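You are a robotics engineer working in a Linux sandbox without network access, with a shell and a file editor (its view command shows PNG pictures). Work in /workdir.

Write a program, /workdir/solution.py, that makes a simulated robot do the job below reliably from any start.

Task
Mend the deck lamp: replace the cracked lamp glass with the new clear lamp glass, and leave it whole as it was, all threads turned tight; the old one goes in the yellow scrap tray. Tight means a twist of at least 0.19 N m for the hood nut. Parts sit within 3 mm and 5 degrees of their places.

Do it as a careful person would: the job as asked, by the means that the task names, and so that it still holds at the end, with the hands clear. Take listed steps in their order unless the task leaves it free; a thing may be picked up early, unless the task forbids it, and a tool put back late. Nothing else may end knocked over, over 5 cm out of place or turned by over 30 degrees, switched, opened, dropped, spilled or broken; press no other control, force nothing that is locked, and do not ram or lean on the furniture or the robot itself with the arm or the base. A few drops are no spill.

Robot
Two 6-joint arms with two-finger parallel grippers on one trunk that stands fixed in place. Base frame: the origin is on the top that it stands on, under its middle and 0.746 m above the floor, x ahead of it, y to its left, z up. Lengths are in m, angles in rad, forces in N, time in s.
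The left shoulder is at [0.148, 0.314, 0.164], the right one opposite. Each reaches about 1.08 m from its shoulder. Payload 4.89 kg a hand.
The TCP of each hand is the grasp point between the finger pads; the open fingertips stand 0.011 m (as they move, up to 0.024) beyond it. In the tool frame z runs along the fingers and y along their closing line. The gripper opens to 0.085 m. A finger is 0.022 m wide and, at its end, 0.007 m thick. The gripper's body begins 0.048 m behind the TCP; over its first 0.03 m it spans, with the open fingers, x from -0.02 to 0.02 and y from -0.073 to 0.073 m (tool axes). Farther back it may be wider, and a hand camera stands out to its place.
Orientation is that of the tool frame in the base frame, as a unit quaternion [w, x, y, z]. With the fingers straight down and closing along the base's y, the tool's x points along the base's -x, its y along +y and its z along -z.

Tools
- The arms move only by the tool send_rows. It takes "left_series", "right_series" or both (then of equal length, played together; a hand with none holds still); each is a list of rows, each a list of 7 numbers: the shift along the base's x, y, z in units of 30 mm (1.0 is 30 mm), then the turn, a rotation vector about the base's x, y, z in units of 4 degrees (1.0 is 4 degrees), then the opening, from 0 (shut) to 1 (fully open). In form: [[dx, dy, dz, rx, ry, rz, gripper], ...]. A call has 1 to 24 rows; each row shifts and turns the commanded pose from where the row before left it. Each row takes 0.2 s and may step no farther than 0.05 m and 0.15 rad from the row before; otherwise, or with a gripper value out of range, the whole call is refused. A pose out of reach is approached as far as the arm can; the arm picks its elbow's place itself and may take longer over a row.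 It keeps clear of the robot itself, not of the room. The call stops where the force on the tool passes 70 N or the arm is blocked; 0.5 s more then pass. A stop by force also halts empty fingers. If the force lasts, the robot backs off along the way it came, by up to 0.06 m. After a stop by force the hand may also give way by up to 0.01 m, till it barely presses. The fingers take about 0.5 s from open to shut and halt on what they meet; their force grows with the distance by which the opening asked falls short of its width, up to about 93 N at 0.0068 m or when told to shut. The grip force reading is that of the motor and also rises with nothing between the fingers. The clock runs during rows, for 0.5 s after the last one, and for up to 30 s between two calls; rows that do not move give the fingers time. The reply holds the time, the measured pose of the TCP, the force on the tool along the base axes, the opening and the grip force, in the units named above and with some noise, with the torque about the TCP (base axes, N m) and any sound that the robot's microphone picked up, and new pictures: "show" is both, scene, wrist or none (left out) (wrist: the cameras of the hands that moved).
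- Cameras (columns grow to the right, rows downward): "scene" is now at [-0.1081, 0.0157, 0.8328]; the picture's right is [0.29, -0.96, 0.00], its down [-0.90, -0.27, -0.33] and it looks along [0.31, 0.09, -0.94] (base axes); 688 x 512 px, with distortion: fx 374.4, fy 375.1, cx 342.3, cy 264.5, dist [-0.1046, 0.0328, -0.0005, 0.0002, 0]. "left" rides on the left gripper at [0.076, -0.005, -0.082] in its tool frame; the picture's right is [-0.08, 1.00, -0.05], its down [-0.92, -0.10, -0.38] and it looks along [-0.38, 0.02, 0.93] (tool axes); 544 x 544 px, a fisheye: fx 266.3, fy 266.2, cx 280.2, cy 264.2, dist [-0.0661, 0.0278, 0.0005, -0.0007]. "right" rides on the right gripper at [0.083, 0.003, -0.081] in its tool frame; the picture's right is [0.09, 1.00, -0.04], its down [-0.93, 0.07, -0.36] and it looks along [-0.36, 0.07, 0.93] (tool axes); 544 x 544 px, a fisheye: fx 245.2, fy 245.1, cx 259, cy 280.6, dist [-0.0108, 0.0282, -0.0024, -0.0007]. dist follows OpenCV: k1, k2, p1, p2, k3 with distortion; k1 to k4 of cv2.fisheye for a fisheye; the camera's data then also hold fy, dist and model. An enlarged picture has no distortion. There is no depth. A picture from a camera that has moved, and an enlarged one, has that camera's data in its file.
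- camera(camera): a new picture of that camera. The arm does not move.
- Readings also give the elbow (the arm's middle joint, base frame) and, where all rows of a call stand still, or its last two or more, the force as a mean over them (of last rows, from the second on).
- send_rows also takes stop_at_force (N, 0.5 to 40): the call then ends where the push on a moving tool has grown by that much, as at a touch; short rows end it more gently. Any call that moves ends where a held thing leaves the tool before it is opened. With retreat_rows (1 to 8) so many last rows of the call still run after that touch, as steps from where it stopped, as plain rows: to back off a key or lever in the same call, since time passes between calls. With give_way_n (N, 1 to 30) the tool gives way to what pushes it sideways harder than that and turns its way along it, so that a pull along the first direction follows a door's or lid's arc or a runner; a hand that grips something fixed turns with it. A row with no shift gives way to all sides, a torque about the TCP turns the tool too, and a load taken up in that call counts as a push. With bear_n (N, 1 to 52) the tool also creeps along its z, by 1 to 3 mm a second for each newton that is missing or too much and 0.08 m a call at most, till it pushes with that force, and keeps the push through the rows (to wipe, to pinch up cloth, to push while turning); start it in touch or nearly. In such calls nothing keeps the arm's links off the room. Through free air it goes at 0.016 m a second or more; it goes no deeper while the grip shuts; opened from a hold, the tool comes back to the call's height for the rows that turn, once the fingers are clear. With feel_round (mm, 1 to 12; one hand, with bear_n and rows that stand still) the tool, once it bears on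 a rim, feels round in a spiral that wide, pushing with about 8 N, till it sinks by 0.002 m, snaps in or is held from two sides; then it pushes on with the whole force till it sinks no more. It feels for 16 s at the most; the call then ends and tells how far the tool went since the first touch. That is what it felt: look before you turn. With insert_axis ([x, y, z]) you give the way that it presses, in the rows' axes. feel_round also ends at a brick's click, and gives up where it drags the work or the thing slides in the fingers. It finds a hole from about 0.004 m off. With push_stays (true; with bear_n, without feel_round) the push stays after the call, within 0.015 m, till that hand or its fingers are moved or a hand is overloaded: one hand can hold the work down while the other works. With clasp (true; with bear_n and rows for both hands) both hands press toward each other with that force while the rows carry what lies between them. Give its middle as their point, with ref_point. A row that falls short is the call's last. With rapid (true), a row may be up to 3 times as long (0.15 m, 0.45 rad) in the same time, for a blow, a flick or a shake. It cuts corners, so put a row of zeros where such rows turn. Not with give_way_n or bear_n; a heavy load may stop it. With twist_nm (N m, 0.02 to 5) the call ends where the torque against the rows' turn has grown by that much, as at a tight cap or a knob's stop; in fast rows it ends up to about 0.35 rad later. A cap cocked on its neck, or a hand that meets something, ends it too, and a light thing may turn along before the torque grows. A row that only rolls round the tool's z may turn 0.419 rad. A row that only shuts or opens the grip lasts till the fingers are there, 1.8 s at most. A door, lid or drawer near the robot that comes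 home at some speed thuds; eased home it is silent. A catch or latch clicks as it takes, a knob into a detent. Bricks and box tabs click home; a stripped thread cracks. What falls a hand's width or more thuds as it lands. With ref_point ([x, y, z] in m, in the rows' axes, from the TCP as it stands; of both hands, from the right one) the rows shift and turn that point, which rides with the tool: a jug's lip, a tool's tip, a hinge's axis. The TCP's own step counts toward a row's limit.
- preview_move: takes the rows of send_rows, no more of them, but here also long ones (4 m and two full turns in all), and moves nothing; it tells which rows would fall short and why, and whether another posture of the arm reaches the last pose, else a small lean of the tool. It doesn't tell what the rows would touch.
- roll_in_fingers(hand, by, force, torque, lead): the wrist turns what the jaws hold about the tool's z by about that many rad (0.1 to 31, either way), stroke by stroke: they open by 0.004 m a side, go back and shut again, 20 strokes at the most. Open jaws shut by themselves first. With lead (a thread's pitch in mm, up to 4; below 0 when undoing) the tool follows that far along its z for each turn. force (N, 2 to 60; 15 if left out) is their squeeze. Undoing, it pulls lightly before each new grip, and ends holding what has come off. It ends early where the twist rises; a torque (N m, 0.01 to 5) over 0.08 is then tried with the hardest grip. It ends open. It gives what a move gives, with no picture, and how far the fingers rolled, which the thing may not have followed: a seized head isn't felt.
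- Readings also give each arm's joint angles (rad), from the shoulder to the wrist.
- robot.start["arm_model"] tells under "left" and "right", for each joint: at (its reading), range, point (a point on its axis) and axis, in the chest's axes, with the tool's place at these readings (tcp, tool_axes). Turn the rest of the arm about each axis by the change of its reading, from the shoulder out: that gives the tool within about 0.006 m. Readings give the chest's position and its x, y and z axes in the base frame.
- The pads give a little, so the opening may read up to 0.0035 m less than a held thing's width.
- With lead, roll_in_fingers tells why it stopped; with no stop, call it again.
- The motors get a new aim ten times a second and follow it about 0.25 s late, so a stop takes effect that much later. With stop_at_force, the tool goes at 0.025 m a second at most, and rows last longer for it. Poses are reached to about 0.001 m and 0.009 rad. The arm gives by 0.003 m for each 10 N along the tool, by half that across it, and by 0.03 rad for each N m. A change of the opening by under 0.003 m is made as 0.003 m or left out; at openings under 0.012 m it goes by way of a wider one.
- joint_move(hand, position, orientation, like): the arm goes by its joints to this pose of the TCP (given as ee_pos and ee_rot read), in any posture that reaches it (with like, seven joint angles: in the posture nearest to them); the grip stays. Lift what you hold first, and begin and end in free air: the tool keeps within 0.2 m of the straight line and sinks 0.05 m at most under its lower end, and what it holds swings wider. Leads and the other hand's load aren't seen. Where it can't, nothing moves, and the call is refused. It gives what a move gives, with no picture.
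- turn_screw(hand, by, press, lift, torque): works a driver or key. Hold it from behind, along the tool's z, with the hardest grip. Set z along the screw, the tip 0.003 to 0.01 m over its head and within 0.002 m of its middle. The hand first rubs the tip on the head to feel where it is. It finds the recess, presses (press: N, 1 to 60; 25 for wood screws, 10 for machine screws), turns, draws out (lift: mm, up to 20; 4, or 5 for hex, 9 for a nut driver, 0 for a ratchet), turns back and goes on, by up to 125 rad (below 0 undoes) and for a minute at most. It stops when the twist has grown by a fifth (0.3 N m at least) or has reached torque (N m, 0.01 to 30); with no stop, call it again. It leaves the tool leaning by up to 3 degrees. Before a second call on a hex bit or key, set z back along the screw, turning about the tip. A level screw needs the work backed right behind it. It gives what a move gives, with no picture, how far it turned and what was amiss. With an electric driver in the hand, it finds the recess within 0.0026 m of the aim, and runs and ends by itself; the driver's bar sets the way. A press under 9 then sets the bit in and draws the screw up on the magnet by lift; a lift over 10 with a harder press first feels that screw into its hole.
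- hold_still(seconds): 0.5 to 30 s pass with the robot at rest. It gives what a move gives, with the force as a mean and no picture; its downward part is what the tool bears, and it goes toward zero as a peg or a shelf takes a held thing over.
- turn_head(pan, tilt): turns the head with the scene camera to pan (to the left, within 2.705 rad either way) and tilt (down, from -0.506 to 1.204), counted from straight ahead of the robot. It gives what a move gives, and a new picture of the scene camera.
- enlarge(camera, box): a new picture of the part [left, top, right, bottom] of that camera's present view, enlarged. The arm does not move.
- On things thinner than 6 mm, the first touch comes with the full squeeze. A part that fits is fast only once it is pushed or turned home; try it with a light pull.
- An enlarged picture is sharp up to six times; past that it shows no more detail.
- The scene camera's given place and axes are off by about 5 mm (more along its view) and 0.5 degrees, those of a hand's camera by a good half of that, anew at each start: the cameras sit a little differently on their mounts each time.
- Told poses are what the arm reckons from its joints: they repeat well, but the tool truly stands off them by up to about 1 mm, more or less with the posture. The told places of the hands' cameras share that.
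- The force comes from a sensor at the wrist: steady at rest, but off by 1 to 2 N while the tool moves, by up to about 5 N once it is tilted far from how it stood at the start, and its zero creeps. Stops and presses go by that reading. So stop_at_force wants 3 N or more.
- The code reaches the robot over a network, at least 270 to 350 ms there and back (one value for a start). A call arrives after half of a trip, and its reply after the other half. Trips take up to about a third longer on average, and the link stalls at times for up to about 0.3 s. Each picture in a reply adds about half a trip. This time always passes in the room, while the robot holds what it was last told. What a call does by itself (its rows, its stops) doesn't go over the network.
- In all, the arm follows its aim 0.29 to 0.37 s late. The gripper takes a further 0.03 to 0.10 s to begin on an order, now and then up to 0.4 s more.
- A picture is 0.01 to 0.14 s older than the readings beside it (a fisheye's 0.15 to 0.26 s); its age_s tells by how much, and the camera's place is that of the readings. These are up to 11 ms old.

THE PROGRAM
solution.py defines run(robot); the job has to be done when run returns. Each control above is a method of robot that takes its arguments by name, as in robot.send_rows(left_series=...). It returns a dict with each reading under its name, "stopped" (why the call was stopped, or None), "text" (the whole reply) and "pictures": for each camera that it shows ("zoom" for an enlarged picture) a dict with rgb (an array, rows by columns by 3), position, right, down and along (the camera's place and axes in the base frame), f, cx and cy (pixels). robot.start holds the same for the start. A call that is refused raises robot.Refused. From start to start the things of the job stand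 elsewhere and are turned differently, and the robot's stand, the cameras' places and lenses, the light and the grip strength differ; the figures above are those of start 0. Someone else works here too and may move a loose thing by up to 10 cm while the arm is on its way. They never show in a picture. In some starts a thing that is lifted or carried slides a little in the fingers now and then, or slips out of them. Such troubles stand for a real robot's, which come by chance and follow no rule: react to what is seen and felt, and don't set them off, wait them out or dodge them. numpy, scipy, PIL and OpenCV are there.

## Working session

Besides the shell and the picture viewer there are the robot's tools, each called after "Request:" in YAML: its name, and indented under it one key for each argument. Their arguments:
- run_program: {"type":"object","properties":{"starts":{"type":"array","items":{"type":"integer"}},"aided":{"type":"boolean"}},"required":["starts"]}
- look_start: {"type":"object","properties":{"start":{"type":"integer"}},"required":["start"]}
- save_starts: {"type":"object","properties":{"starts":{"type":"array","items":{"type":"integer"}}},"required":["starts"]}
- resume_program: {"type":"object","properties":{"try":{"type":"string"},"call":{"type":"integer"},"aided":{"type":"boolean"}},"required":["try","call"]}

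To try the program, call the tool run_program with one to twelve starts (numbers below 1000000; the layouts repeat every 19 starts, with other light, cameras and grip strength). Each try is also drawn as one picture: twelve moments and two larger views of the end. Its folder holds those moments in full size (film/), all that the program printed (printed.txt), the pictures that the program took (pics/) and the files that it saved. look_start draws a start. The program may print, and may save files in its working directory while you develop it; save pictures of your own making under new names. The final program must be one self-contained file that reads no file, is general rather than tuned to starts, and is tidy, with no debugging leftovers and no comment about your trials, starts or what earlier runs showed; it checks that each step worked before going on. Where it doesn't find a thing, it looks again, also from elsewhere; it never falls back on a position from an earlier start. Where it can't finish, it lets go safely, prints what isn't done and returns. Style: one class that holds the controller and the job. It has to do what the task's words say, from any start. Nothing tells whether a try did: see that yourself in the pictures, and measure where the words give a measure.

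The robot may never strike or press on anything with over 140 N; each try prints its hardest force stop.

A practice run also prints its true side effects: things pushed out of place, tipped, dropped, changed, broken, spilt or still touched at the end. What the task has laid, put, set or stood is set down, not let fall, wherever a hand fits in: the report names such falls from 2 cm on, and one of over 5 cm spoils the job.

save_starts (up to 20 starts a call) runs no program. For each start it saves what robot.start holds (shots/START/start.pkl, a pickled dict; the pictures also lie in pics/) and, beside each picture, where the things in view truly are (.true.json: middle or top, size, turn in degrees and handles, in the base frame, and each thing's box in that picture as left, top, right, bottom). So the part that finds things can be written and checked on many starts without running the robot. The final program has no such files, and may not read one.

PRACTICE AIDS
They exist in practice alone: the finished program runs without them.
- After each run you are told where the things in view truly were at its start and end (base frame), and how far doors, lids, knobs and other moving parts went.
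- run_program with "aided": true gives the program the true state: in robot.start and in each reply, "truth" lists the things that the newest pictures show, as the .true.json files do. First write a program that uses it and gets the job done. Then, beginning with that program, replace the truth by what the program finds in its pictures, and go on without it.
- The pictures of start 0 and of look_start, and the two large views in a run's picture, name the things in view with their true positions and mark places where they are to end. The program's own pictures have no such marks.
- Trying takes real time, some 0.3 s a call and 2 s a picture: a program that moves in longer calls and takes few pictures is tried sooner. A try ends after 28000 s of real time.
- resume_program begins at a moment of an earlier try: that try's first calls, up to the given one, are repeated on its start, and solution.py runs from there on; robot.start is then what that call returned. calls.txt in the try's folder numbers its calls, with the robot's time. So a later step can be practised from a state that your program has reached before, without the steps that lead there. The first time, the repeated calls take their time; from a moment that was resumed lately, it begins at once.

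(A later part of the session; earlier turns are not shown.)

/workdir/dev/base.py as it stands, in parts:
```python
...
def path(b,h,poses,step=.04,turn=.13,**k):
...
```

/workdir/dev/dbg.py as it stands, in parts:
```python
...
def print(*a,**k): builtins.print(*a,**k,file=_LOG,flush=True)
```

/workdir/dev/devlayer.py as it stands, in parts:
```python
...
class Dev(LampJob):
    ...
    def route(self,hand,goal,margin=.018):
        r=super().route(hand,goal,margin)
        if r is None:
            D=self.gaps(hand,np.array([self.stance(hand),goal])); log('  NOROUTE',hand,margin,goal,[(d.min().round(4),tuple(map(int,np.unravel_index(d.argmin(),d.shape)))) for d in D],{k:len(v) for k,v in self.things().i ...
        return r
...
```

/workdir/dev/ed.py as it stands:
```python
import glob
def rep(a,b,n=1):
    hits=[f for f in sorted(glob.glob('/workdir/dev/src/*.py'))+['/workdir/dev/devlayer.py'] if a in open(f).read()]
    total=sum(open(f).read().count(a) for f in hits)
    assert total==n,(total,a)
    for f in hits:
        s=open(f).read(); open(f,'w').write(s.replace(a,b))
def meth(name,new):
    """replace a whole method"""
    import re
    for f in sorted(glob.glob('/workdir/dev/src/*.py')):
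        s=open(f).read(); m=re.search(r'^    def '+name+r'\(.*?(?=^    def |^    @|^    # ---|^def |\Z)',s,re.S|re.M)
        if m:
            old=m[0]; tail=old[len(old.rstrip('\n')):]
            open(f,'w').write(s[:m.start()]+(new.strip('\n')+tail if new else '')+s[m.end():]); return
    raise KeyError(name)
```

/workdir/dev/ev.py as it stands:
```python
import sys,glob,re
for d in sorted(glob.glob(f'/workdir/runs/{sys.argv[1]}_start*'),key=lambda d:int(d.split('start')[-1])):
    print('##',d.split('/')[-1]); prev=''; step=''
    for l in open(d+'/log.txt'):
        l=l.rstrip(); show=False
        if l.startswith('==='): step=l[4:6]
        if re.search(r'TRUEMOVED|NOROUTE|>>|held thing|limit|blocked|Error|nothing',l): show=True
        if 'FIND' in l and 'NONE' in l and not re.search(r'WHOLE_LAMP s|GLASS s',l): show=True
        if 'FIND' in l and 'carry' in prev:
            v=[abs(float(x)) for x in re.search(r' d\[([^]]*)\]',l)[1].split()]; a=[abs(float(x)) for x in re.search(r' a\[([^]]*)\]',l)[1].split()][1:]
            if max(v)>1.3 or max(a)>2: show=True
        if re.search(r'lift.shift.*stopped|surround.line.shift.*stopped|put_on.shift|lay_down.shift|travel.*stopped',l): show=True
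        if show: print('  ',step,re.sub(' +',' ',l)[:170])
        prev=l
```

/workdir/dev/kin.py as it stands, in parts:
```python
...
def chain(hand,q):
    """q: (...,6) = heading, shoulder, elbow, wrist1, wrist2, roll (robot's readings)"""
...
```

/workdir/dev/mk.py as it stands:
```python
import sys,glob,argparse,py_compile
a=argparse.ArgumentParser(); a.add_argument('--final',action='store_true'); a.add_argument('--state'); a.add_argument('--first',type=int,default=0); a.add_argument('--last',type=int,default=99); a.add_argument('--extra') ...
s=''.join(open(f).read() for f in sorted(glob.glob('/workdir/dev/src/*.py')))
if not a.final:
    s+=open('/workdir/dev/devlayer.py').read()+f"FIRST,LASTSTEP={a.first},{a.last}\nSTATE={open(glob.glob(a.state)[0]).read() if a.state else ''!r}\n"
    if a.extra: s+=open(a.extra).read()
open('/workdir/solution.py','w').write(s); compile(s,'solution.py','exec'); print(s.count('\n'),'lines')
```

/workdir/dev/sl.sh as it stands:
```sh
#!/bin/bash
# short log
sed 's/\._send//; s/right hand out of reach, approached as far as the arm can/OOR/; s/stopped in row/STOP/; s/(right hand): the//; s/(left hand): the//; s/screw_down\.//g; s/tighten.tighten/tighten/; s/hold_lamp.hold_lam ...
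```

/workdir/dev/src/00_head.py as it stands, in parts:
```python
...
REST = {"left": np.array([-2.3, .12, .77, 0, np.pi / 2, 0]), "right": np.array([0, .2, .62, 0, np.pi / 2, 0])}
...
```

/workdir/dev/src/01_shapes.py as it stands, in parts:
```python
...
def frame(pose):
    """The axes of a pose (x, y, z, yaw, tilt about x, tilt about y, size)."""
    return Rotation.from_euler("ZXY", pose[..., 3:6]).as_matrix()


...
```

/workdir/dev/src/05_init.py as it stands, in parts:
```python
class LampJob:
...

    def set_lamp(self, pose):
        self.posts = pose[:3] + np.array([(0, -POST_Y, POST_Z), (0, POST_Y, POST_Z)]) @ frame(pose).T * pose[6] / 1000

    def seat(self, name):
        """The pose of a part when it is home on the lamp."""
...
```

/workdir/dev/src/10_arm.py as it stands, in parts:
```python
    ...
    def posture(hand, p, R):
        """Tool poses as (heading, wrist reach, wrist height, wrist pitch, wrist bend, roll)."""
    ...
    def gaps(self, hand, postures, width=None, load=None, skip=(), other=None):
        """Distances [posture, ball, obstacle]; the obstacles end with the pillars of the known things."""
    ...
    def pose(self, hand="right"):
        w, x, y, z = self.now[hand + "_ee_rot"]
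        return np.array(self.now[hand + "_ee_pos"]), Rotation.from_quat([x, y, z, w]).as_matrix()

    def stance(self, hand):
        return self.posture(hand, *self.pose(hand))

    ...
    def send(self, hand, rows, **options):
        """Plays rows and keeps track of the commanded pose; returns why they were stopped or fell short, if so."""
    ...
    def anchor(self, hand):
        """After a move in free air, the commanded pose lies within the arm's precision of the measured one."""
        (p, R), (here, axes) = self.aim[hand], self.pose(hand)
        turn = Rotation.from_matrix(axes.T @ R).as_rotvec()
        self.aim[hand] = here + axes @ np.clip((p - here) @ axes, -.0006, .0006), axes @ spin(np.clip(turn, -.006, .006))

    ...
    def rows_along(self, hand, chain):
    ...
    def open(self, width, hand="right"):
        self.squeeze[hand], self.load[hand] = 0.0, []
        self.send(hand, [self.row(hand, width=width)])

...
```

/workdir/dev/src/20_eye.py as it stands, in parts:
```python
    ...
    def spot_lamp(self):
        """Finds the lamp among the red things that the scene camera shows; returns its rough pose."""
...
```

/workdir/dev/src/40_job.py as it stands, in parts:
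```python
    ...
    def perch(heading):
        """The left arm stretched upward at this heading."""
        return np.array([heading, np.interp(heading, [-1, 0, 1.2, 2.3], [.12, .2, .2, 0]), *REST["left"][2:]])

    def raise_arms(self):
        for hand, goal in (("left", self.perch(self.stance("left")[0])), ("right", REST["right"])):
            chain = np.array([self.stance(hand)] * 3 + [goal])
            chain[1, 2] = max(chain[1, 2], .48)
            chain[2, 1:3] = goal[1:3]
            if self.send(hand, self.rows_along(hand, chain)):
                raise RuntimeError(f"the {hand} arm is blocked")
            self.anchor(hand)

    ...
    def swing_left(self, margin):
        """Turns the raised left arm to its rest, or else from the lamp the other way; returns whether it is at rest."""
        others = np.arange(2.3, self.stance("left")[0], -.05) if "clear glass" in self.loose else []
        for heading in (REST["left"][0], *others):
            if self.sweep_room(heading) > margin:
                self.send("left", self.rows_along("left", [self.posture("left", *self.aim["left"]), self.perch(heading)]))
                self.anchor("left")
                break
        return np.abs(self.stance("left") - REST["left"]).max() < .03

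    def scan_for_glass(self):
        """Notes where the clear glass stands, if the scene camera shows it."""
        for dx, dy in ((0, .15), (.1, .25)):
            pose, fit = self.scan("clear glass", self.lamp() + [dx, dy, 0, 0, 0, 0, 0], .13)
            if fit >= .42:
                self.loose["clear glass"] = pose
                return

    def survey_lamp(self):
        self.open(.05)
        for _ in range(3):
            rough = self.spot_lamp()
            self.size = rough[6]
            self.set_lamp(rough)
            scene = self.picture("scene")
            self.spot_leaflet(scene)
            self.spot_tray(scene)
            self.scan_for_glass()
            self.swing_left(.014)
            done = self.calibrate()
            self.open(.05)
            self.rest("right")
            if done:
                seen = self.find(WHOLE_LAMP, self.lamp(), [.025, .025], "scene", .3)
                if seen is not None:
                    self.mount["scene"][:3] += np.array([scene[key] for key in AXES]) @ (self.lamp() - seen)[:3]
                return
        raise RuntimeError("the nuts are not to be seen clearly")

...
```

```bash
cd /workdir/dev; head -12 ../runs/047_start76/log.txt | cut -c1-220; python3 ev.py 047 | grep -v "HOODED_LAMP" | cut -c1-170; ls ../runs/047_start76/pics ../runs/047_start76/film; for s in 0 19 38 57; do f=$(ls -d ../runs/*_start$s/log.txt | head -30 | xargs grep -l "=== 0" | tail -1); echo $f; sed -n 2,3p $f | cut -c1-150; done
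```

```text
=== 0 raise the arms
1 [5] raise_arms l p[329.0 286.2 231.0] y0.1  F[-0.5  0.5  0.2] T0.0 w85.3 g0 stopped in row 4 (left hand): the arm was blocked (upper arm on someth
   >> the left upper arm leant on something, up to 220 N
Traceback (most recent call last):
  File "solution.py", line 1391, in run
    step()
    ~~~~^^
  File "solution.py", line 1479, in run
    def run(): log(f'=== {i} {t}'); self.dump(f's{i}'); s()
                                                        ~^^
  File "solution.py", line 1219, in raise_arms
    raise RuntimeError(f"the {hand} arm is blocked")
## 047_start66
   4  134 [288] lift.shift r p[132.5 110.6 155.6] y91.1 [-0.1 -0.1] F[ 0. -0.7 1.2] T0.02 w24.4 g30 stopped in row 2 (right hand): the force on the tool changed by as muc
   5   >> right hand out of reach, approached as far as the arm can: row 1 (row 1: the arm would meet the other arm; short by 0.005 m and 0.017 rad)
   10 325 FIND HOOD r NONE 0.38 [131.0 172.0 181.6] a[3.0 -0.2 -3.3] s0.910 d[2.4 0.2 -0.8] err[2.0 0.0 -0.4] y-90 t0
## 047_start74
## 047_start75
   7  222 FIND GLASS r ok 0.75 [120.2 -168.0 138.7] a[-89.8 0.0 -2.3] s0.991 d[-0.0 0.5 -1.5] err[-0.8 2.0 -1.3] y-90 t2
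   12 384 FIND NUT r ok 0.79 [145.4 181.5 201.4] a[-83.1 0.0 -0.0] s0.991 d[-1.9 -0.2 -3.3] err[-0.6 0.5 0.4] y-16 t0
## 047_start76
   0  1 [5] raise_arms l p[329.0 286.2 231.0] y0.1 F[-0.5 0.5 0.2] T0.0 w85.3 g0 stopped in row 4 (left hand): the arm was blocked (upper arm on someth
   0   >> the left upper arm leant on something, up to 220 N
   0   raise RuntimeError(f"the {hand} arm is blocked")
   0  RuntimeError: the left arm is blocked
   0   >> the left upper arm leant on something, up to 68 N
   0   >> the left upper arm leant on something, up to 53 N
## 047_start77
   6  203 FIND HOOD r ok 0.52 [375.1 -161.4 34.0] a[-27.9 0.6 -0.3] s0.947 d[-0.2 -0.9 -1.8] err[0.1 -0.4 -0.0] y-117 t0
   9  248 [552] put_on.put_on.shift r p[165.6 124.1 181.4] y83.7 [0.9 7.4] F[-0.2 0.3 -1.6] T-0.02 w56.0 g19
   9  250 FIND GLASS r ok 0.73 [165.5 124.8 181.8] a[-96.4 -0.1 -0.0] s0.947 d[0.3 -0.3 -5.3] err[-0.5 -0.2 -0.2] y-173 t0
## 047_start78
   6   NOROUTE right 0.018 [ 0.0378 0.2681 0.1592 -0.0037 1.5733 -2.0566] [(np.float64(0.007), (56, 12)), (np.float64(0.0195), (55, 7))] {'mast': 1, 'tank': 1, 'fittings'
   6  189 FIND HOOD r NONE 0.35 [424.3 -273.3 34.2] a[-58.2 0.7 -5.6] s0.917 d[0.3 -0.7 -1.2] err[1.3 -0.3 -1.4] y-145 t0
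   10 249 FIND HOOD r NONE 0.36 [141.0 129.2 189.6] a[-5.6 -0.3 -3.0] s0.917 d[2.6 -0.6 0.2] err[3.0 0.2 -1.0] y-99 t0
## 047_start123
   10 316 [705] put_on.put_on.carry.travel r p[283.0 -29.6 126.7] y154.2 [-0.1 -0.1] F[0.8 0.2 0.2] T0.0 w30.4 g0 stopped in row 6 (right hand): the held thing left the t
   10  TRUEMOVED lamp hood [ 0.296 -0.065 0.022] [ 0.302 -0.043 0.022]
../runs/047_start76/film:
00_0s.png
01_0s.png
02_0s.png
03_5s.png
04_5s.png
05_5s.png
06_5s.png
07_5s.png
08_5s.png
09_10s.png
10_10s.png
11_10s.png

../runs/047_start76/pics:
000_left.json
000_left.png
000_right.json
000_right.png
000_scene.json
000_scene.png
../runs/027_start0/log.txt
1 [4] raise_arms l p[375.9 509.4 691.6] y39.8  F[-0.4  0.1  0.3] T0.0 w85.0 g0 
2 [7] raise_arms r p[359.7 -286.4 542.1] y-0.0 [0.1 0.1] F[-0.1  0.2  0. ] T0.0 w85.0 g0 
../runs/033_start19/log.txt
1 [6] raise_arms l p[260.3 655.5 692.7] y75.5  F[-0.2 -0.6  0. ] T-0.01 w85.2 g0 
2 [9] raise_arms r p[360.2 -286.5 542.2] y-0.1 [-0.1  0.1] F[ 0.2  0.  -0.5] T-0.01 w85.2 g0 
../runs/037_start38/log.txt
1 [4] raise_arms l p[380.9 490.9 692.5] y36.7  F[0.2 0.  0.2] T-0.03 w85.3 g0 
2 [8] raise_arms r p[359.5 -285.6 542.1] y-0.0 [0.1 0. ] F[ 0.   0.  -0.4] T0.0 w85.3 g0 
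../runs/040_start57/log.txt
1 [5] raise_arms._send l p[375.5 511.2 693.0] y39.9  F[-0.3  0.1 -0.3] T-0.03 w85.1 g0 
2 [8] raise_arms._send r p[359.5 -286.3 542.0] y-0.0 [0. 0.] F[ 0.2  0.2 -0.3] T0.0 w85.1 g0 
```

View /workdir/runs/047_start76/film.png

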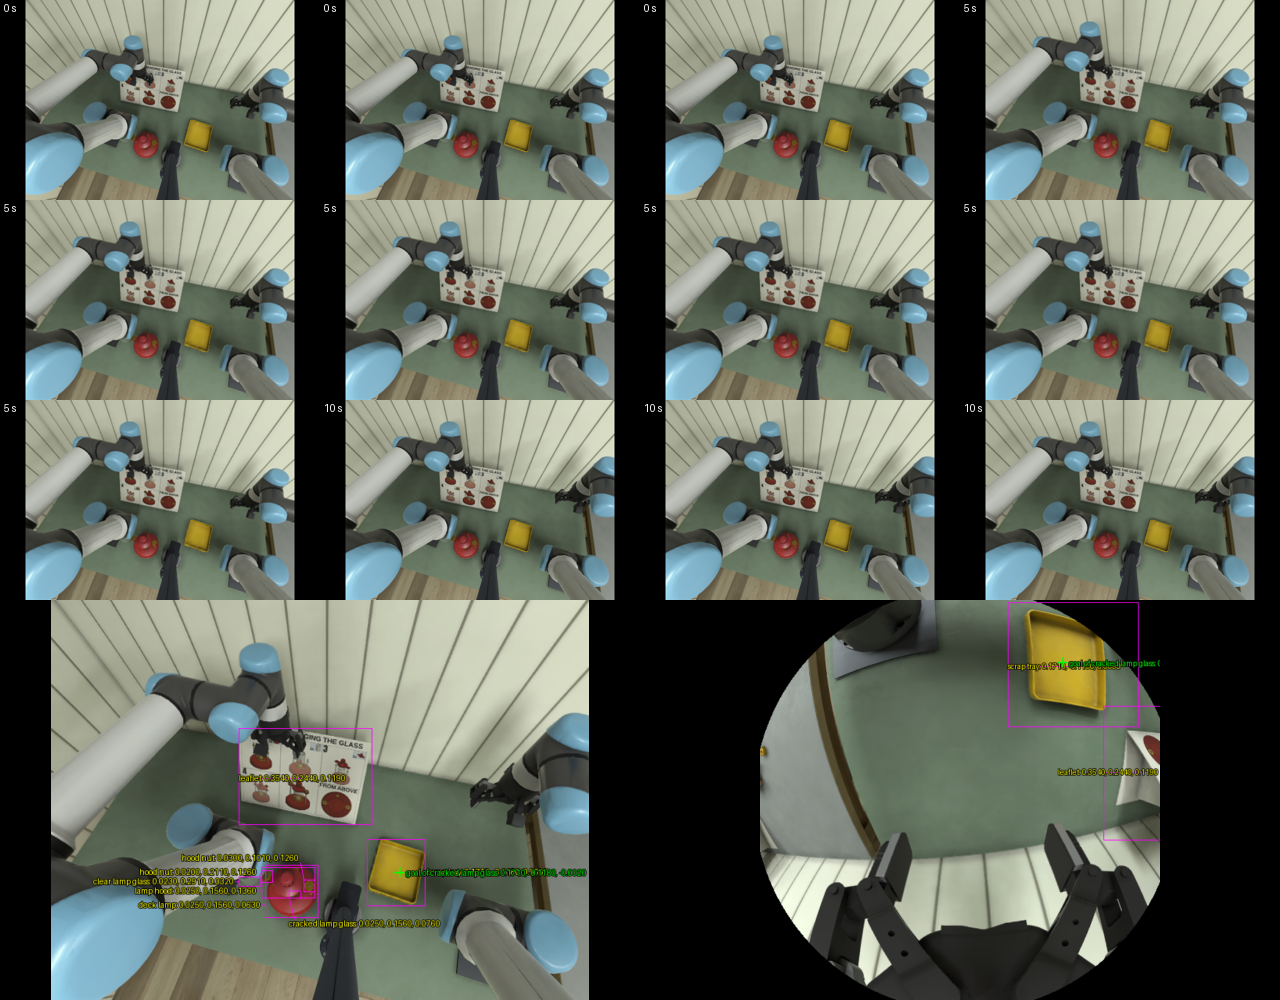

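Request:
save_starts:
  starts: [76,95,114,133,152,171,190,209,228,247,266,285,304,323,342,361,380,399,418,437]

```text
shots/76: start.pkl, pics/000_scene.true.json, pics/000_right.true.json, pics/000_left.true.json
shots/95: start.pkl, pics/000_scene.true.json, pics/000_right.true.json, pics/000_left.true.json
shots/114: start.pkl, pics/000_scene.true.json, pics/000_right.true.json, pics/000_left.true.json
shots/133: start.pkl, pics/000_scene.true.json, pics/000_right.true.json, pics/000_left.true.json
shots/152: start.pkl, pics/000_scene.true.json, pics/000_right.true.json, pics/000_left.true.json
shots/171: start.pkl, pics/000_scene.true.json, pics/000_right.true.json, pics/000_left.true.json
shots/190: start.pkl, pics/000_scene.true.json, pics/000_right.true.json, pics/000_left.true.json
shots/209: start.pkl, pics/000_scene.true.json, pics/000_right.true.json, pics/000_left.true.json
shots/228: start.pkl, pics/000_scene.true.json, pics/000_right.true.json, pics/000_left.true.json
shots/247: start.pkl, pics/000_scene.true.json, pics/000_right.true.json, pics/000_left.true.json
shots/266: start.pkl, pics/000_scene.true.json, pics/000_right.true.json, pics/000_left.true.json
shots/285: start.pkl, pics/000_scene.true.json, pics/000_right.true.json, pics/000_left.true.json
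shots/304: start.pkl, pics/000_scene.true.json, pics/000_right.true.json, pics/000_left.true.json
shots/323: start.pkl, pics/000_scene.true.json, pics/000_right.true.json, pics/000_left.true.json
shots/342: start.pkl, pics/000_scene.true.json, pics/000_right.true.json, pics/000_left.true.json
shots/361: start.pkl, pics/000_scene.true.json, pics/000_right.true.json, pics/000_left.true.json
shots/380: start.pkl, pics/000_scene.true.json, pics/000_right.true.json, pics/000_left.true.json
shots/399: start.pkl, pics/000_scene.true.json, pics/000_right.true.json, pics/000_left.true.json
shots/418: start.pkl, pics/000_scene.true.json, pics/000_right.true.json, pics/000_left.true.json
shots/437: start.pkl, pics/000_scene.true.json, pics/000_right.true.json, pics/000_left.true.json
```

```bash
cd /workdir/dev; cat > st.py <<'E'
import sys,glob,json,pickle,numpy as np
sys.path.insert(0,'/workdir/dev')
exec(''.join(open(f).read() for f in sorted(glob.glob('/workdir/dev/src/*.py'))))
class Rb: pass
def load(s):
    rb=Rb(); rb.start=pickle.load(open(f'/workdir/shots/{s}/start.pkl','rb')); T=[]
    for f in glob.glob(f'/workdir/shots/{s}/pics/*.true.json'):
        d=json.load(open(f)); T+=d if isinstance(d,list) else d.get('things',d)
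    j=LampJob(rb); nuts=sorted({tuple(t['centre']) for t in T if t['name']=='hood nut'},key=lambda c:c[1])
    if len(nuts)==2:
        nuts=np.array(nuts); j.size=np.linalg.norm(nuts[1]-nuts[0])/.125; j.table=nuts[0,2]-.1505*j.size
        j.posts=nuts+[0,0,.0065*j.size]
    g=[t for t in T if t['name'].startswith('clear')]
    if g: j.loose['clear glass']=np.array([*g[0]['centre'][:2],j.table+.086*j.size,0,0,0,j.size])
    return j
if __name__=='__main__':
  for s in sorted((int(d.split('/')[-1]) for d in glob.glob('/workdir/shots/*')),key=lambda s:(s%19,s)):
    j=load(s)
    if j.posts is None: print(s%19,s,'no nuts',j.now['left_joint angles']); continue
    g=j.gaps('left',j.stance('left')[None])[0]
    print(s%19,s,j.now['left_joint angles'][:5],j.now['left_ee_pos'],j.posts[1].round(3),'gap',round(g[3:16,8:].min()*1000,1), 'R',j.now['right_joint angles'][:2])
E
python3 st.py
```

```text
0 0 [-0.695, -0.429, 0.0, 1.862, 1.433] [0.3851, 0.5163, 0.3621] [0.017 0.207 0.132] gap 48.1 R [0.009, -0.073]
0 19 [-1.314, -0.234, 0.0, 1.881, 1.648] [0.2891, 0.7653, 0.3051] [0.017 0.207 0.132] gap 90.5 R [0.009, -0.082]
0 38 [-0.637, -0.393, 0.0, 1.855, 1.463] [0.4026, 0.507, 0.3572] [0.017 0.209 0.132] gap 43.6 R [0.009, -0.073]
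0 76 [0.0, -0.499, 0.0, 2.4, 1.901] [0.3276, 0.2859, 0.168] [0.021 0.212 0.132] gap -6.5 R [0.0, -0.497]
0 95 [-0.506, -0.314, 0.0, 1.979, 1.663] [0.4388, 0.4762, 0.2895] [0.016 0.208 0.132] gap 33.1 R [0.009, -0.079]
0 114 [-0.799, -0.396, 0.0, 1.82, 1.428] [0.3827, 0.5594, 0.3717] [0.017 0.208 0.132] gap 57.0 R [0.012, -0.073]
0 133 [-0.824, -0.473, 0.0, 1.805, 1.33] [0.3531, 0.5394, 0.3935] [0.017 0.209 0.132] gap 59.1 R [0.009, -0.072]
0 152 [0.0, -0.499, 0.0, 2.4, 1.901] [0.3273, 0.2858, 0.1682] [0.02  0.212 0.132] gap -6.3 R [0.0, -0.499]
0 171 [-1.274, -0.166, 0.0, 1.765, 1.597] [0.3114, 0.7834, 0.3299] [0.018 0.209 0.132] gap 89.1 R [0.009, -0.089]
0 190 [-0.637, -0.391, 0.0, 1.833, 1.443] [0.4029, 0.507, 0.3656] [0.017 0.207 0.132] gap 43.5 R [0.009, -0.072]
0 209 [-1.29, -0.197, 0.0, 1.707, 1.511] [0.3025, 0.775, 0.3629] [0.016 0.207 0.132] gap 89.6 R [0.009, -0.072]
0 228 [-0.658, -0.408, 0.0, 1.934, 1.525] [0.3973, 0.5111, 0.3299] [0.017 0.207 0.132] gap 45.1 R [0.009, -0.089]
0 247 [-0.621, -0.288, 0.0, 1.833, 1.545] [0.4398, 0.5273, 0.3392] [0.018 0.209 0.132] gap 42.1 R [0.009, -0.087]
0 266 [-0.702, -0.428, 0.0, 1.88, 1.454] [0.3861, 0.5201, 0.3552] [0.018 0.209 0.132] gap 49.0 R [0.009, -0.07]
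0 285 [-0.487, -0.358, 0.0, 1.902, 1.545] [0.4258, 0.4618, 0.33] [0.017 0.208 0.132] gap 31.9 R [0.009, -0.087]
0 304 [-0.656, -0.405, 0.0, 1.885, 1.48] [0.3977, 0.5107, 0.3481] [0.017 0.207 0.132] gap 44.9 R [0.009, -0.073]
0 323 [-0.002, -0.499, 0.0, 2.398, 1.901] [0.328, 0.286, 0.1684] [0.019 0.21  0.132] gap -4.1 R [0.0, -0.501]
0 342 [-0.728, -0.412, 0.0, 1.963, 1.553] [0.3902, 0.534, 0.3192] [0.016 0.206 0.132] gap 51.2 R [0.009, -0.087]
0 361 [-1.292, -0.201, 0.0, 1.815, 1.613] [0.3007, 0.774, 0.3219] [0.016 0.206 0.132] gap 89.7 R [0.009, -0.087]
0 380 [-0.602, -0.33, 0.0, 1.997, 1.665] [0.4261, 0.5088, 0.2863] [0.018 0.209 0.132] gap 40.7 R [0.01, -0.079]
0 399 [-0.747, -0.445, 0.0, 1.862, 1.417] [0.3742, 0.5284, 0.3652] [0.017 0.208 0.132] gap 52.6 R [0.009, -0.072]
0 418 [-1.304, -0.216, 0.0, 1.887, 1.672] [0.2943, 0.7696, 0.2982] [0.018 0.209 0.132] gap 90.1 R [0.009, -0.082]
0 437 [-0.606, -0.438, 0.0, 1.951, 1.517] [0.3926, 0.4877, 0.3295] [0.017 0.207 0.132] gap 40.9 R [0.009, -0.089]
1 1 [-0.042, -0.698, 0.0, 1.868, 1.171] [0.2538, 0.2942, 0.4006] [0.171 0.185 0.146] gap 23.8 R [0.009, -0.072]
2 2 [-0.883, -0.126, 0.0, 1.621, 1.496] [0.441, 0.6732, 0.3734] [0.142 0.187 0.142] gap 28.1 R [0.527, 0.4]
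3 3 [-0.18, 0.031, 0.0, 1.567, 1.599] [0.5805, 0.3779, 0.3358] [0.138 0.115 0.149] gap 23.6 R [0.449, 0.305]
4 4 [0.009, -0.087, 0.0, 1.712, 1.627] [0.5133, 0.2812, 0.3242] [0.146 0.209 0.154] gap 16.7 R [0.531, 0.403]
4 23 [0.017, -0.635, 0.0, 1.805, 1.169] [0.2665, 0.2823, 0.4176] [0.146 0.209 0.154] gap 17.4 R [0.705, 0.122]
4 42 [0.009, -0.072, 0.0, 1.833, 1.761] [0.5135, 0.2814, 0.2715] [0.146 0.209 0.154] gap 16.6 R [0.752, 0.197]
5 5 [-0.258, 0.098, 0.0, 1.396, 1.496] [0.6087, 0.4261, 0.3752] [0.147 0.103 0.137] gap 35.8 R [0.421, 0.031]
6 6 [0.009, -0.086, 0.0, 1.735, 1.649] [0.513, 0.2815, 0.3148] [0.133 0.201 0.154] gap 13.8 R [0.745, 0.171]
7 7 [-0.349, 0.005, 0.0, 1.513, 1.518] [0.5699, 0.4629, 0.3676] [0.142 0.094 0.131] gap 19.3 R [0.009, -0.073]
8 8 [-0.086, -0.237, 0.0, 1.868, 1.63] [0.4613, 0.3197, 0.312] [0.144 0.099 0.146] gap 12.5 R [0.485, 0.113]
9 66 [0.25, 0.007, 0.0, 1.758, 1.763] [0.4989, 0.17, 0.2719] [0.131 0.222 0.135] gap 28.7 R [0.01, -0.072]
9 123 [0.25, 0.005, 0.0, 1.758, 1.763] [0.4991, 0.17, 0.2718] [0.131 0.222 0.135] gap 28.7 R [0.009, -0.073]
9 142 [0.25, 0.005, 0.0, 1.758, 1.763] [0.4987, 0.1698, 0.272] [0.131 0.222 0.135] gap 28.7 R [0.009, -0.075]
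10 10 [-0.003, 0.082, 0.0, 1.426, 1.508] [0.5862, 0.2877, 0.3701] [0.156 0.087 0.136] gap 125.6 R [0.398, 0.007]
11 11 [0.017, -0.145, 0.0, 1.663, 1.517] [0.4874, 0.2779, 0.3635] [0.153 0.087 0.14 ] gap 71.8 R [0.236, 0.072]
12 12 [0.009, -0.073, 0.0, 1.833, 1.761] [0.5131, 0.2818, 0.2724] [0.135 0.205 0.133] gap 8.7 R [0.663, 0.07]
13 13 [0.016, -0.658, 0.0, 1.883, 1.225] [0.2664, 0.2824, 0.3909] [0.142 0.204 0.147] gap 19.8 R [0.679, 0.337]
13 32 [-0.002, -0.693, 0.0, 1.958, 1.265] [0.2625, 0.2865, 0.3669] [0.142 0.204 0.147] gap 18.0 R [0.73, 0.155]
14 14 [-0.517, -0.326, 0.0, 1.936, 1.609] [0.4354, 0.4787, 0.3096] [0.141 0.198 0.129] gap 12.9 R [0.693, 0.106]
15 15 [0.25, -0.312, 0.0, 2.023, 1.709] [0.3734, 0.202, 0.2722] [0.11  0.205 0.14 ] gap 23.2 R [0.009, -0.072]
16 16 [0.0, -0.499, 0.0, 2.4, 1.899] [0.3272, 0.2856, 0.1683] [0.092 0.199 0.137] gap -0.3 R [0.0, -0.501]
16 35 [0.0, -0.499, 0.0, 2.4, 1.901] [0.3277, 0.2859, 0.1686] [0.092 0.2   0.137] gap -1.2 R [0.0, -0.501]
17 17 [-0.623, -0.822, 0.0, 1.986, 1.166] [0.2592, 0.3979, 0.3664] [0.161 0.183 0.149] gap 9.2 R [0.518, 0.389]
18 18 [-0.354, -0.672, 0.0, 1.929, 1.258] [0.3022, 0.3662, 0.3757] [0.147 0.183 0.151] gap 16.8 R [0.716, 0.148]
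```

```bash
cd /workdir/dev; cat > /tmp/e.py <<'E'
import sys; sys.path.insert(0,'/workdir/dev')
from ed import *
rep('''    def raise_arms(self):
''','''    def raise_arms(self):
        """Lifts the hands up and a little ahead, so that no upper arm leans back onto what stands beside it."""
''')
rep("chain[1, 2] = max(chain[1, 2], .48)","chain[1, 1:3] = np.maximum(chain[1, 1:3], [.26, .48])")
rep('''        others = np.arange(2.3, self.stance("left")[0], -.05) if "clear glass" in self.loose else []
        for heading in (REST["left"][0], *others):''','''        stance = self.stance("left")
        cramped = self.gaps("left", stance[None])[..., 6 + len(self.walls):].min() < .012
        farthest = 2.3 if "clear glass" in self.loose else stance[0] + .6 * cramped
        for heading in (REST["left"][0], *np.arange(farthest, stance[0], -.05)):''')
E
python3 /tmp/e.py; python3 mk.py --last 4
```

```text
1493 lines
```

Request:
run_program:
  starts: [76,152,323,92]
  aided: true

```text
start 76: the program ran to its end; ended at 117 s after 57 calls; force stops 0; side effects: none; picture: runs/049_start76/film.png
truly, at the start (base frame, m): clear lamp glass middle [0.023, 0.291, 0.032], turned -46.0 degrees; lamp hood middle [0.025, 0.157, 0.136], turned -85.0 degrees; hood nut middle [0.021, 0.212, 0.126], turned -86.0 degrees; hood nut middle [0.03, 0.103, 0.126], turned -85.0 degrees; cracked lamp glass middle [0.025, 0.157, 0.076], turned -85.0 degrees; yellow scrap tray top [0.171, -0.118, -0.002], turned -91.0 degrees; leaflet middle [0.354, 0.244, 0.119], turned -85.0 degrees; scrap tray middle [0.171, -0.118, 0.009], turned -91.0 degrees; deck lamp middle [0.025, 0.157, 0.063], turned -85.0 degrees
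truly, at the end (base frame, m): clear lamp glass middle [0.023, 0.291, 0.032], turned -46.0 degrees; lamp hood middle [0.027, 0.132, 0.136], turned -81.0 degrees; hood nut middle [0.019, 0.186, 0.126], turned -83.0 degrees; hood nut middle [0.036, 0.077, 0.126], turned -81.0 degrees; cracked lamp glass middle [0.027, 0.131, 0.076], turned -81.0 degrees; yellow scrap tray top [0.171, -0.118, -0.002], turned -91.0 degrees
The lamp is mended and the cracked glass is in the tray.

start 152: the program ran to its end; ended at 122 s after 57 calls; force stops 0; side effects: none; picture: runs/049_start152/film.png
truly, at the start (base frame, m): clear lamp glass middle [0.023, 0.291, 0.032], turned -46.0 degrees; lamp hood middle [0.025, 0.157, 0.136], turned -85.0 degrees; hood nut middle [0.02, 0.212, 0.126], turned -86.0 degrees; hood nut middle [0.03, 0.102, 0.126], turned -85.0 degrees; cracked lamp glass middle [0.025, 0.157, 0.076], turned -85.0 degrees; yellow scrap tray top [0.171, -0.118, -0.002], turned -91.0 degrees; leaflet middle [0.354, 0.244, 0.119], turned -85.0 degrees; scrap tray middle [0.171, -0.118, 0.009], turned -91.0 degrees; deck lamp middle [0.025, 0.157, 0.063], turned -85.0 degrees
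truly, at the end (base frame, m): clear lamp glass middle [0.023, 0.291, 0.032], turned -46.0 degrees; lamp hood middle [0.028, 0.131, 0.136], turned -82.0 degrees; hood nut middle [0.02, 0.185, 0.126], turned -83.0 degrees; hood nut middle [0.036, 0.076, 0.126], turned -82.0 degrees; cracked lamp glass middle [0.028, 0.13, 0.076], turned -82.0 degrees; yellow scrap tray top [0.171, -0.118, -0.002], turned -91.0 degrees
The lamp is mended and the cracked glass is in the tray.

start 323: the program ran to its end; ended at 118 s after 57 calls; force stops 0; side effects: none; picture: runs/049_start323/film.png
truly, at the start (base frame, m): clear lamp glass middle [0.023, 0.291, 0.032], turned -46.0 degrees; lamp hood middle [0.024, 0.155, 0.136], turned -84.0 degrees; hood nut middle [0.019, 0.21, 0.126], turned -85.0 degrees; hood nut middle [0.029, 0.1, 0.126], turned -84.0 degrees; cracked lamp glass middle [0.024, 0.155, 0.076], turned -84.0 degrees; yellow scrap tray top [0.171, -0.118, -0.002], turned -91.0 degrees; leaflet middle [0.354, 0.244, 0.119], turned -85.0 degrees; scrap tray middle [0.171, -0.118, 0.009], turned -91.0 degrees; deck lamp middle [0.024, 0.155, 0.063], turned -84.0 degrees
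truly, at the end (base frame, m): clear lamp glass middle [0.023, 0.291, 0.032], turned -46.0 degrees; lamp hood middle [0.029, 0.129, 0.136], turned -83.0 degrees; hood nut middle [0.022, 0.183, 0.126], turned -83.0 degrees; hood nut middle [0.036, 0.074, 0.126], turned -83.0 degrees; cracked lamp glass middle [0.028, 0.128, 0.076], turned -83.0 degrees; yellow scrap tray top [0.171, -0.118, -0.002], turned -91.0 degrees
The lamp is mended and the cracked glass is in the tray.

start 92: the program ran to its end; ended at 69 s after 36 calls; force stops 0; side effects: none; picture: runs/049_start92/film.png
truly, at the start (base frame, m): clear lamp glass middle [0.213, 0.354, 0.032], turned -76.0 degrees; lamp hood middle [0.091, 0.142, 0.141], turned -91.0 degrees; hood nut middle [0.092, 0.2, 0.131], turned -91.0 degrees; hood nut middle [0.09, 0.085, 0.131], turned -91.0 degrees; cracked lamp glass middle [0.091, 0.141, 0.078], turned -91.0 degrees; yellow scrap tray top [0.184, -0.104, -0.003], turned -82.0 degrees; leaflet middle [0.39, 0.279, 0.119], turned -99.0 degrees; scrap tray middle [0.184, -0.104, 0.009], turned -82.0 degrees; deck lamp middle [0.091, 0.142, 0.065], turned -91.0 degrees
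truly, at the end (base frame, m): clear lamp glass middle [0.213, 0.354, 0.032], turned -76.0 degrees; lamp hood middle [0.091, 0.142, 0.141], turned -91.0 degrees; hood nut middle [0.092, 0.2, 0.131], turned -91.0 degrees; hood nut middle [0.09, 0.085, 0.131], turned -91.0 degrees; cracked lamp glass middle [0.091, 0.141, 0.078], turned -91.0 degrees; yellow scrap tray top [0.184, -0.104, -0.003], turned -82.0 degrees
The lamp is mended and the cracked glass is in the tray.
```

```bash
cd /workdir/dev; python3 ev.py 049 | cut -c1-170; bash sl.sh < ../runs/049_start76/log.txt | cut -c1-140 | grep -v "view_nuts\|NUT r"; grep -h "swing_left" ../runs/049_start{152,323,92}/log.txt | cut -c1-120; grep -l "leant on" ../runs/0[34]*/log.txt
```

```text
## 049_start76
   0   >> the left upper arm leant on something, up to 26 N
   2   TRUEMOVED lamp hood [0.021 0.157 0.136] [0.027 0.132 0.136]
   2   TRUEMOVED cracked lamp glass [0.02 0.156 0.076] [0.027 0.131 0.076]
   2   TRUEMOVED deck lamp [0.021 0.157 0.063] [0.027 0.132 0.063]
## 049_start92
   0   >> the left upper arm leant on something, up to 6 N
## 049_start152
   0   >> the left upper arm leant on something, up to 16 N
   2   TRUEMOVED lamp hood [0.022 0.156 0.136] [0.028 0.131 0.136]
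   2   TRUEMOVED cracked lamp glass [0.021 0.156 0.076] [0.028 0.13 0.076]
   2   TRUEMOVED deck lamp [0.022 0.156 0.063] [0.028 0.131 0.063]
## 049_start323
   0   >> the left upper arm leant on something, up to 6 N
   2   TRUEMOVED lamp hood [0.022 0.155 0.136] [0.029 0.129 0.136]
   2   TRUEMOVED cracked lamp glass [0.022 0.154 0.076] [0.028 0.128 0.076]
   2   TRUEMOVED deck lamp [0.022 0.155 0.063] [0.029 0.129 0.063]
=== 0 raise the arms
1 [4] raise_arms l p[360.7 286.2 692.8] y-0.0 F[0.1 0.4 0. ] T0.0 w85.3 g0 
 >> the left upper arm leant on something, up to 26 N
2 [8] raise_arms r p[359.8 -285.5 542.1] y-0.1 F[ 0.2 0.3 -0.5] T-0.02 w85.3 g0 
=== 1 find the lamp
3 [9] survey_lamp.open r p[359.8 -285.5 542.1] y-0.1 F[ 0.1 0.1 -0.5] T-0.02 w50.5 g0 
5 FIND WHOLE_LAMP s ok 0.65 [18.8 167.3 0.0] d[5.3 1.9 0.0] 
 LEAF [351.8 256.0 0.0] 0.7702451368803562
 TRAY True ((168.0, -102.0), (140.0, 160.0), 90.0)
7 FIND GLASS s NONE 0.31 [21.9 302.6 75.0] d[3.1 -14.7 0.0] err[-1.1 11.6 5.0] y-46 t0
8 FIND GLASS s NONE 0.34 [20.9 300.8 75.0] d[-1.0 -1.8 0.0] err[-2.1 9.8 5.0] y-46 t0
9 FIND GLASS s NONE 0.30 [21.1 301.3 75.0] d[-97.7 -116.0 0.0] err[-1.9 10.3 5.0] y-46 t0
10 FIND GLASS s NONE 0.33 [20.9 300.9 75.0] d[-0.1 -0.4 0.0] err[-2.1 9.9 5.0] y-46 t0
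11 [18] survey_lamp.swing_left l p[383.3 364.9 692.4] y14.2 F[-0.1 0. 0.9] T0.0 w85.3 g0 
 CAL [-2.4 4.4 2.5] [0.02 0. 0.12] s 0.8775 res [ 0.26 -0.02 -0.04 0.1 -0.02 0.15 -0.1 0.07 0.04 -0.17 -0.06 0.09 0.02 0.02 0.02 -0.1 0.03 -
24 [39] survey_lamp.calibrate.open r p[24.7 118.7 211.9] y178.6 F[ 0.5 -0.4 -0. ] T-0.03 w14.3 g0 
25 [43] survey_lamp.calibrate.travel r p[29.0 102.9 174.3] y98.4 F[ 0.1 -0.5 0.3] T0.02 w14.3 g0 
26 [48] survey_lamp.calibrate.shift r p[29.3 103.5 155.9] y98.4 F[0. 0. 0.8] T0.0 w14.3 g0 STOP 20 touch
27 [49] survey_lamp.calibrate.shift r p[29.2 103.4 175.9] y98.4 F[ 0.1 -0.5 -0.8] T0.01 w14.3 g0 
28 [50] survey_lamp.open r p[29.2 103.4 175.8] y98.4 F[ 0.1 -0.4 -0.7] T0.01 w50.5 g0 
29 [55] survey_lamp.rest.travel r p[359.6 -286.7 542.6] y0.2 F[ 0.3 -0.2 -0.3] T-0.02 w50.5 g0 
30 FIND WHOLE_LAMP s ok 0.63 [19.7 168.6 -6.7] d[-1.7 11.7 0.0] 
=== 2 swing the left arm aside
31 FIND GLASS s ok 0.76 [23.6 291.6 68.7] d[2.3 -15.3 0.0] err[0.6 0.6 -1.3] y-46 t0
32 FIND GLASS s ok 0.82 [23.5 291.5 68.7] d[-0.1 -0.1 0.0] err[0.5 0.5 -1.3] y-46 t0
33 [62] make_way.swing_left l p[93.2 583.3 692.7] y131.8 F[0.2 0.3 0.5] T0.02 w85.3 g0 
 TRAY True ((170.98785400390625, -116.29116821289062), (142.20993041992188, 163.1917266845703), 87.61405944824219)
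35 [64] make_way.shift_lamp.surround.open r p[359.8 -286.4 542.8] y0.2 F[ 0.2 -0.3 -0.1] T-0.03 w47.3 g0 
36 [70] make_way.shift_lamp.surround.travel r p[286.6 -16.0 360.3] y102.6 F[ 0.4 -0.6 -0.2] T0.01 w47.3 g0 
37 [75] make_way.shift_lamp.surround.travel r p[21.2 156.8 208.3] y-171.9 F[ 0.3 -0.5 0.2] T0.0 w47.3 g0 
38 FIND NUTTED_HOOD r ok 0.75 [21.3 157.0 119.1] d[-0.0 0.0 0.3] 
39 [77] make_way.shift_lamp.surround.travel r p[21.7 156.8 197.9] y-171.7 F[ 0.5 -0.7 0. ] T-0.02 w47.3 g0 
40 [79] shift_lamp.surround.line.shift r p[21.5 156.6 163.9] y-171.7 F[ 0.3 0.1 -0.1] T0.01 w47.3 g0 
41 FIND NUTTED_HOOD r ok 0.59 [21.5 156.9 118.6] d[0.2 -0.1 -0.4] 
42 [81] make_way.shift_lamp r p[21.5 156.7 164.3] y-171.7 F[0.2 0.1 0.4] T0.02 w34.0 g29 
43 [83] make_way.shift_lamp.shift r p[21.1 156.7 168.2] y-171.7 F[ 0.4 -0.4 -9.8] T-0.02 w34.0 g28 
44 [85] make_way.shift_lamp.shift r p[28.1 131.5 171.1] y-171.7 F[-0.1 -0.3 -9.6] T-0.01 w34.0 g28 
45 [88] make_way.shift_lamp.shift r p[27.8 131.3 164.5] y-171.7 F[ 0.8 0.2 -8.3] T0.0 w34.0 g28 STOP 8 touch
46 [89] make_way.shift_lamp.open r p[27.8 131.3 164.7] y-171.7 F[ 0.3 -0.4 -2.2] T-0.01 w48.1 g0 
47 [91] make_way.shift_lamp.line.shift r p[27.6 131.3 205.3] y-171.7 F[-0.1 -0.5 -0.6] T-0.02 w48.1 g0 
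 TRUEMOVED lamp hood [0.021 0.157 0.136] [0.027 0.132 0.136]
 TRUEMOVED cracked lamp glass [0.02 0.156 0.076] [0.027 0.131 0.076]
 TRUEMOVED deck lamp [0.021 0.157 0.063] [0.027 0.132 0.063]
48 FIND WHOLE_LAMP r ok 0.75 [27.6 131.2 -6.7] d[-0.0 -0.2 0.0] err[0.6 -0.8 -1.0] y-81 t0
49 [97] make_way.rest.travel r p[318.1 -85.5 397.3] y80.9 F[ 0.1 -0.4 -0.5] T-0.03 w48.1 g0 
50 [102] make_way.rest.travel r p[360.3 -286.6 541.5] y-0.0 F[ 0.5 -0.3 -0.4] T-0.02 w48.1 g0 
51 FIND GLASS s ok 0.76 [23.6 291.5 68.7] d[-4.0 10.4 0.0] err[0.6 0.5 -1.3] y-46 t0
52 FIND GLASS s ok 0.80 [23.5 291.4 68.7] d[-0.1 -0.1 0.0] err[0.5 0.4 -1.3] y-46 t0
53 [109] make_way.swing_left l p[142.1 216.2 692.4] y-30.5 F[-0.1 0.6 0.7] T0.01 w85.3 g0 
54 [113] make_way.swing_left l p[-185.8 345.4 692.9] y-131.8 F[0.2 0.6 0.8] T0.01 w85.3 g0 
=== 3 find the tray and the clear glass
 TRAY True ((170.0, -118.0), (140.0, 164.0), 90.0)
 LEAF [357.1 245.4 -6.7] 0.7893148477210478
56 FIND GLASS s ok 0.76 [23.7 291.6 68.7] d[-3.9 10.4 0.0] err[0.7 0.6 -1.3] y-46 t0
57 FIND GLASS s ok 0.84 [23.6 291.4 68.7] d[-0.1 -0.1 0.0] err[0.6 0.4 -1.3] y-46 t0
11 [20] survey_lamp.swing_left l p[382.9 478.9 692.0] y34.4  F[-0.4  0.  -0.2] T0.0 w85.1 g0 
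33 [64] make_way.swing_left l p[93.4 584.3 691.9] y131.9  F[0.3 0.3 0.2] T-0.03 w85.1 g0 
53 [114] make_way.swing_left l p[143.0 217.1 691.6] y-30.6  F[ 0.2 -0.2  0. ] T-0.02 w85.1 g0 
54 [118] make_way.swing_left l p[-185.4 345.2 691.6] y-132.0  F[ 0.2 -0.1  0.3] T0.01 w85.1 g0 
11 [19] survey_lamp.swing_left l p[382.6 480.1 692.1] y34.3  F[ 0.1 -0.2  0.4] T0.01 w85.0 g0 
33 [62] make_way.swing_left l p[93.2 583.9 691.7] y131.2  F[ 0.5  0.  -0.1] T0.01 w85.0 g0 
53 [111] make_way.swing_left l p[142.3 216.8 691.4] y-31.0  F[0.5 0.1 0.4] T0.0 w85.0 g0 
54 [115] make_way.swing_left l p[-185.9 345.5 691.9] y-132.2  F[0.5 0.  0.2] T0.0 w85.0 g0 
9 [20] survey_lamp.swing_left l p[-186.2 345.9 692.1] y-131.8  F[0.  0.3 0.2] T0.0 w85.3 g0 
33 [65] make_way.swing_left l p[-186.5 345.6 692.0] y-131.8  F[-0.3  0.3  0.1] T0.0 w85.3 g0 
../runs/039_start54/log.txt
../runs/040_start57/log.txt
../runs/047_start76/log.txt
../runs/049_start152/log.txt
../runs/049_start323/log.txt
../runs/049_start76/log.txt
../runs/049_start92/log.txt
```

```bash
cd /workdir/dev; grep "leant on" ../runs/039_start54/log.txt; cat > /tmp/e.py <<'E'
import sys; sys.path.insert(0,'/workdir/dev')
from ed import *
rep('''        stance = self.stance("left")
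        cramped = self.gaps("left", stance[None])[..., 6 + len(self.walls):].min() < .012
        farthest = 2.3 if "clear glass" in self.loose else stance[0] + .6 * cramped
        for heading in (REST["left"][0], *np.arange(farthest, stance[0], -.05)):''','''        others = np.arange(2.3, self.stance("left")[0], -.05) if "clear glass" in self.loose else []
        for heading in (REST["left"][0], *others):''')
rep('''    def set_lamp(self, pose):
''','''    def set_lamp(self, pose):
        self.size = pose[6]
''')
rep("@ frame(pose).T * pose[6] / 1000\n\n    def seat","@ frame(pose).T * self.size / 1000\n\n    def seat")
rep('''            rough = self.spot_lamp()
            self.size = rough[6]
            self.set_lamp(rough)
''','''            self.set_lamp(self.spot_lamp())
''')
meth('raise_arms','''
    def follow(self, hand, chain):
        """Takes an arm through postures that need no route."""
        if self.send(hand, self.rows_along(hand, [self.posture(hand, *self.aim[hand]), *chain])):
            raise RuntimeError(f"the {hand} arm is blocked")
        self.anchor(hand)

    def free_shoulder(self):
        """If the left shoulder all but touches the lamp, lifts the forearm alone and then turns the shoulder away."""
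        stance, turns = self.stance("left"), np.outer([0, -.35, .35], np.eye(6)[0])

        def room():
            return self.gaps("left", stance + turns)[:, :16, 6 + len(self.walls):].min((1, 2))

        if room()[0] < .015:
            self.scan_for_glass()
            slope = sum(self.now["left_joint angles"][1:4])
            arc = .392 * np.array([[0, np.sin(a), np.cos(a), 0, 0, 0] for a in np.linspace(slope, min(slope, 1.2), 5)])
            chain = stance + arc[1:] - arc[0]
            self.follow("left", [*chain, chain[-1] + turns[room().argmax()]])

    def raise_arms(self):
        """Lifts the hands up and a little ahead, so that no upper arm leans back onto what stands beside it."""
        with suppress(RuntimeError):
            self.set_lamp(self.spot_lamp())
        if self.posts is not None:
            self.free_shoulder()
        for hand, goal in (("left", self.perch(self.stance("left")[0])), ("right", REST["right"])):
            chain = np.array([self.stance(hand)] * 2 + [goal])
            chain[0, 1:3] = np.maximum(chain[0, 1:3], [.26, .48])
            chain[1, 1:3] = goal[1:3]
            self.follow(hand, chain)
''')
rep('''                self.send("left", self.rows_along("left", [self.posture("left", *self.aim["left"]), self.perch(heading)]))
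                self.anchor("left")
''','''                self.follow("left", [self.perch(heading)])
''')
E
python3 /tmp/e.py; grep -h "swing_left" ../runs/0[34]*/log.txt | grep -c "stop\|reach"; grep -h -A1 "swing_left" ../runs/0[34]*/log.txt | grep ">>" | sort | uniq -c; python3 mk.py --last 1
```

```text
   >> the left upper arm leant on something, up to 4 N
0
1511 lines
```

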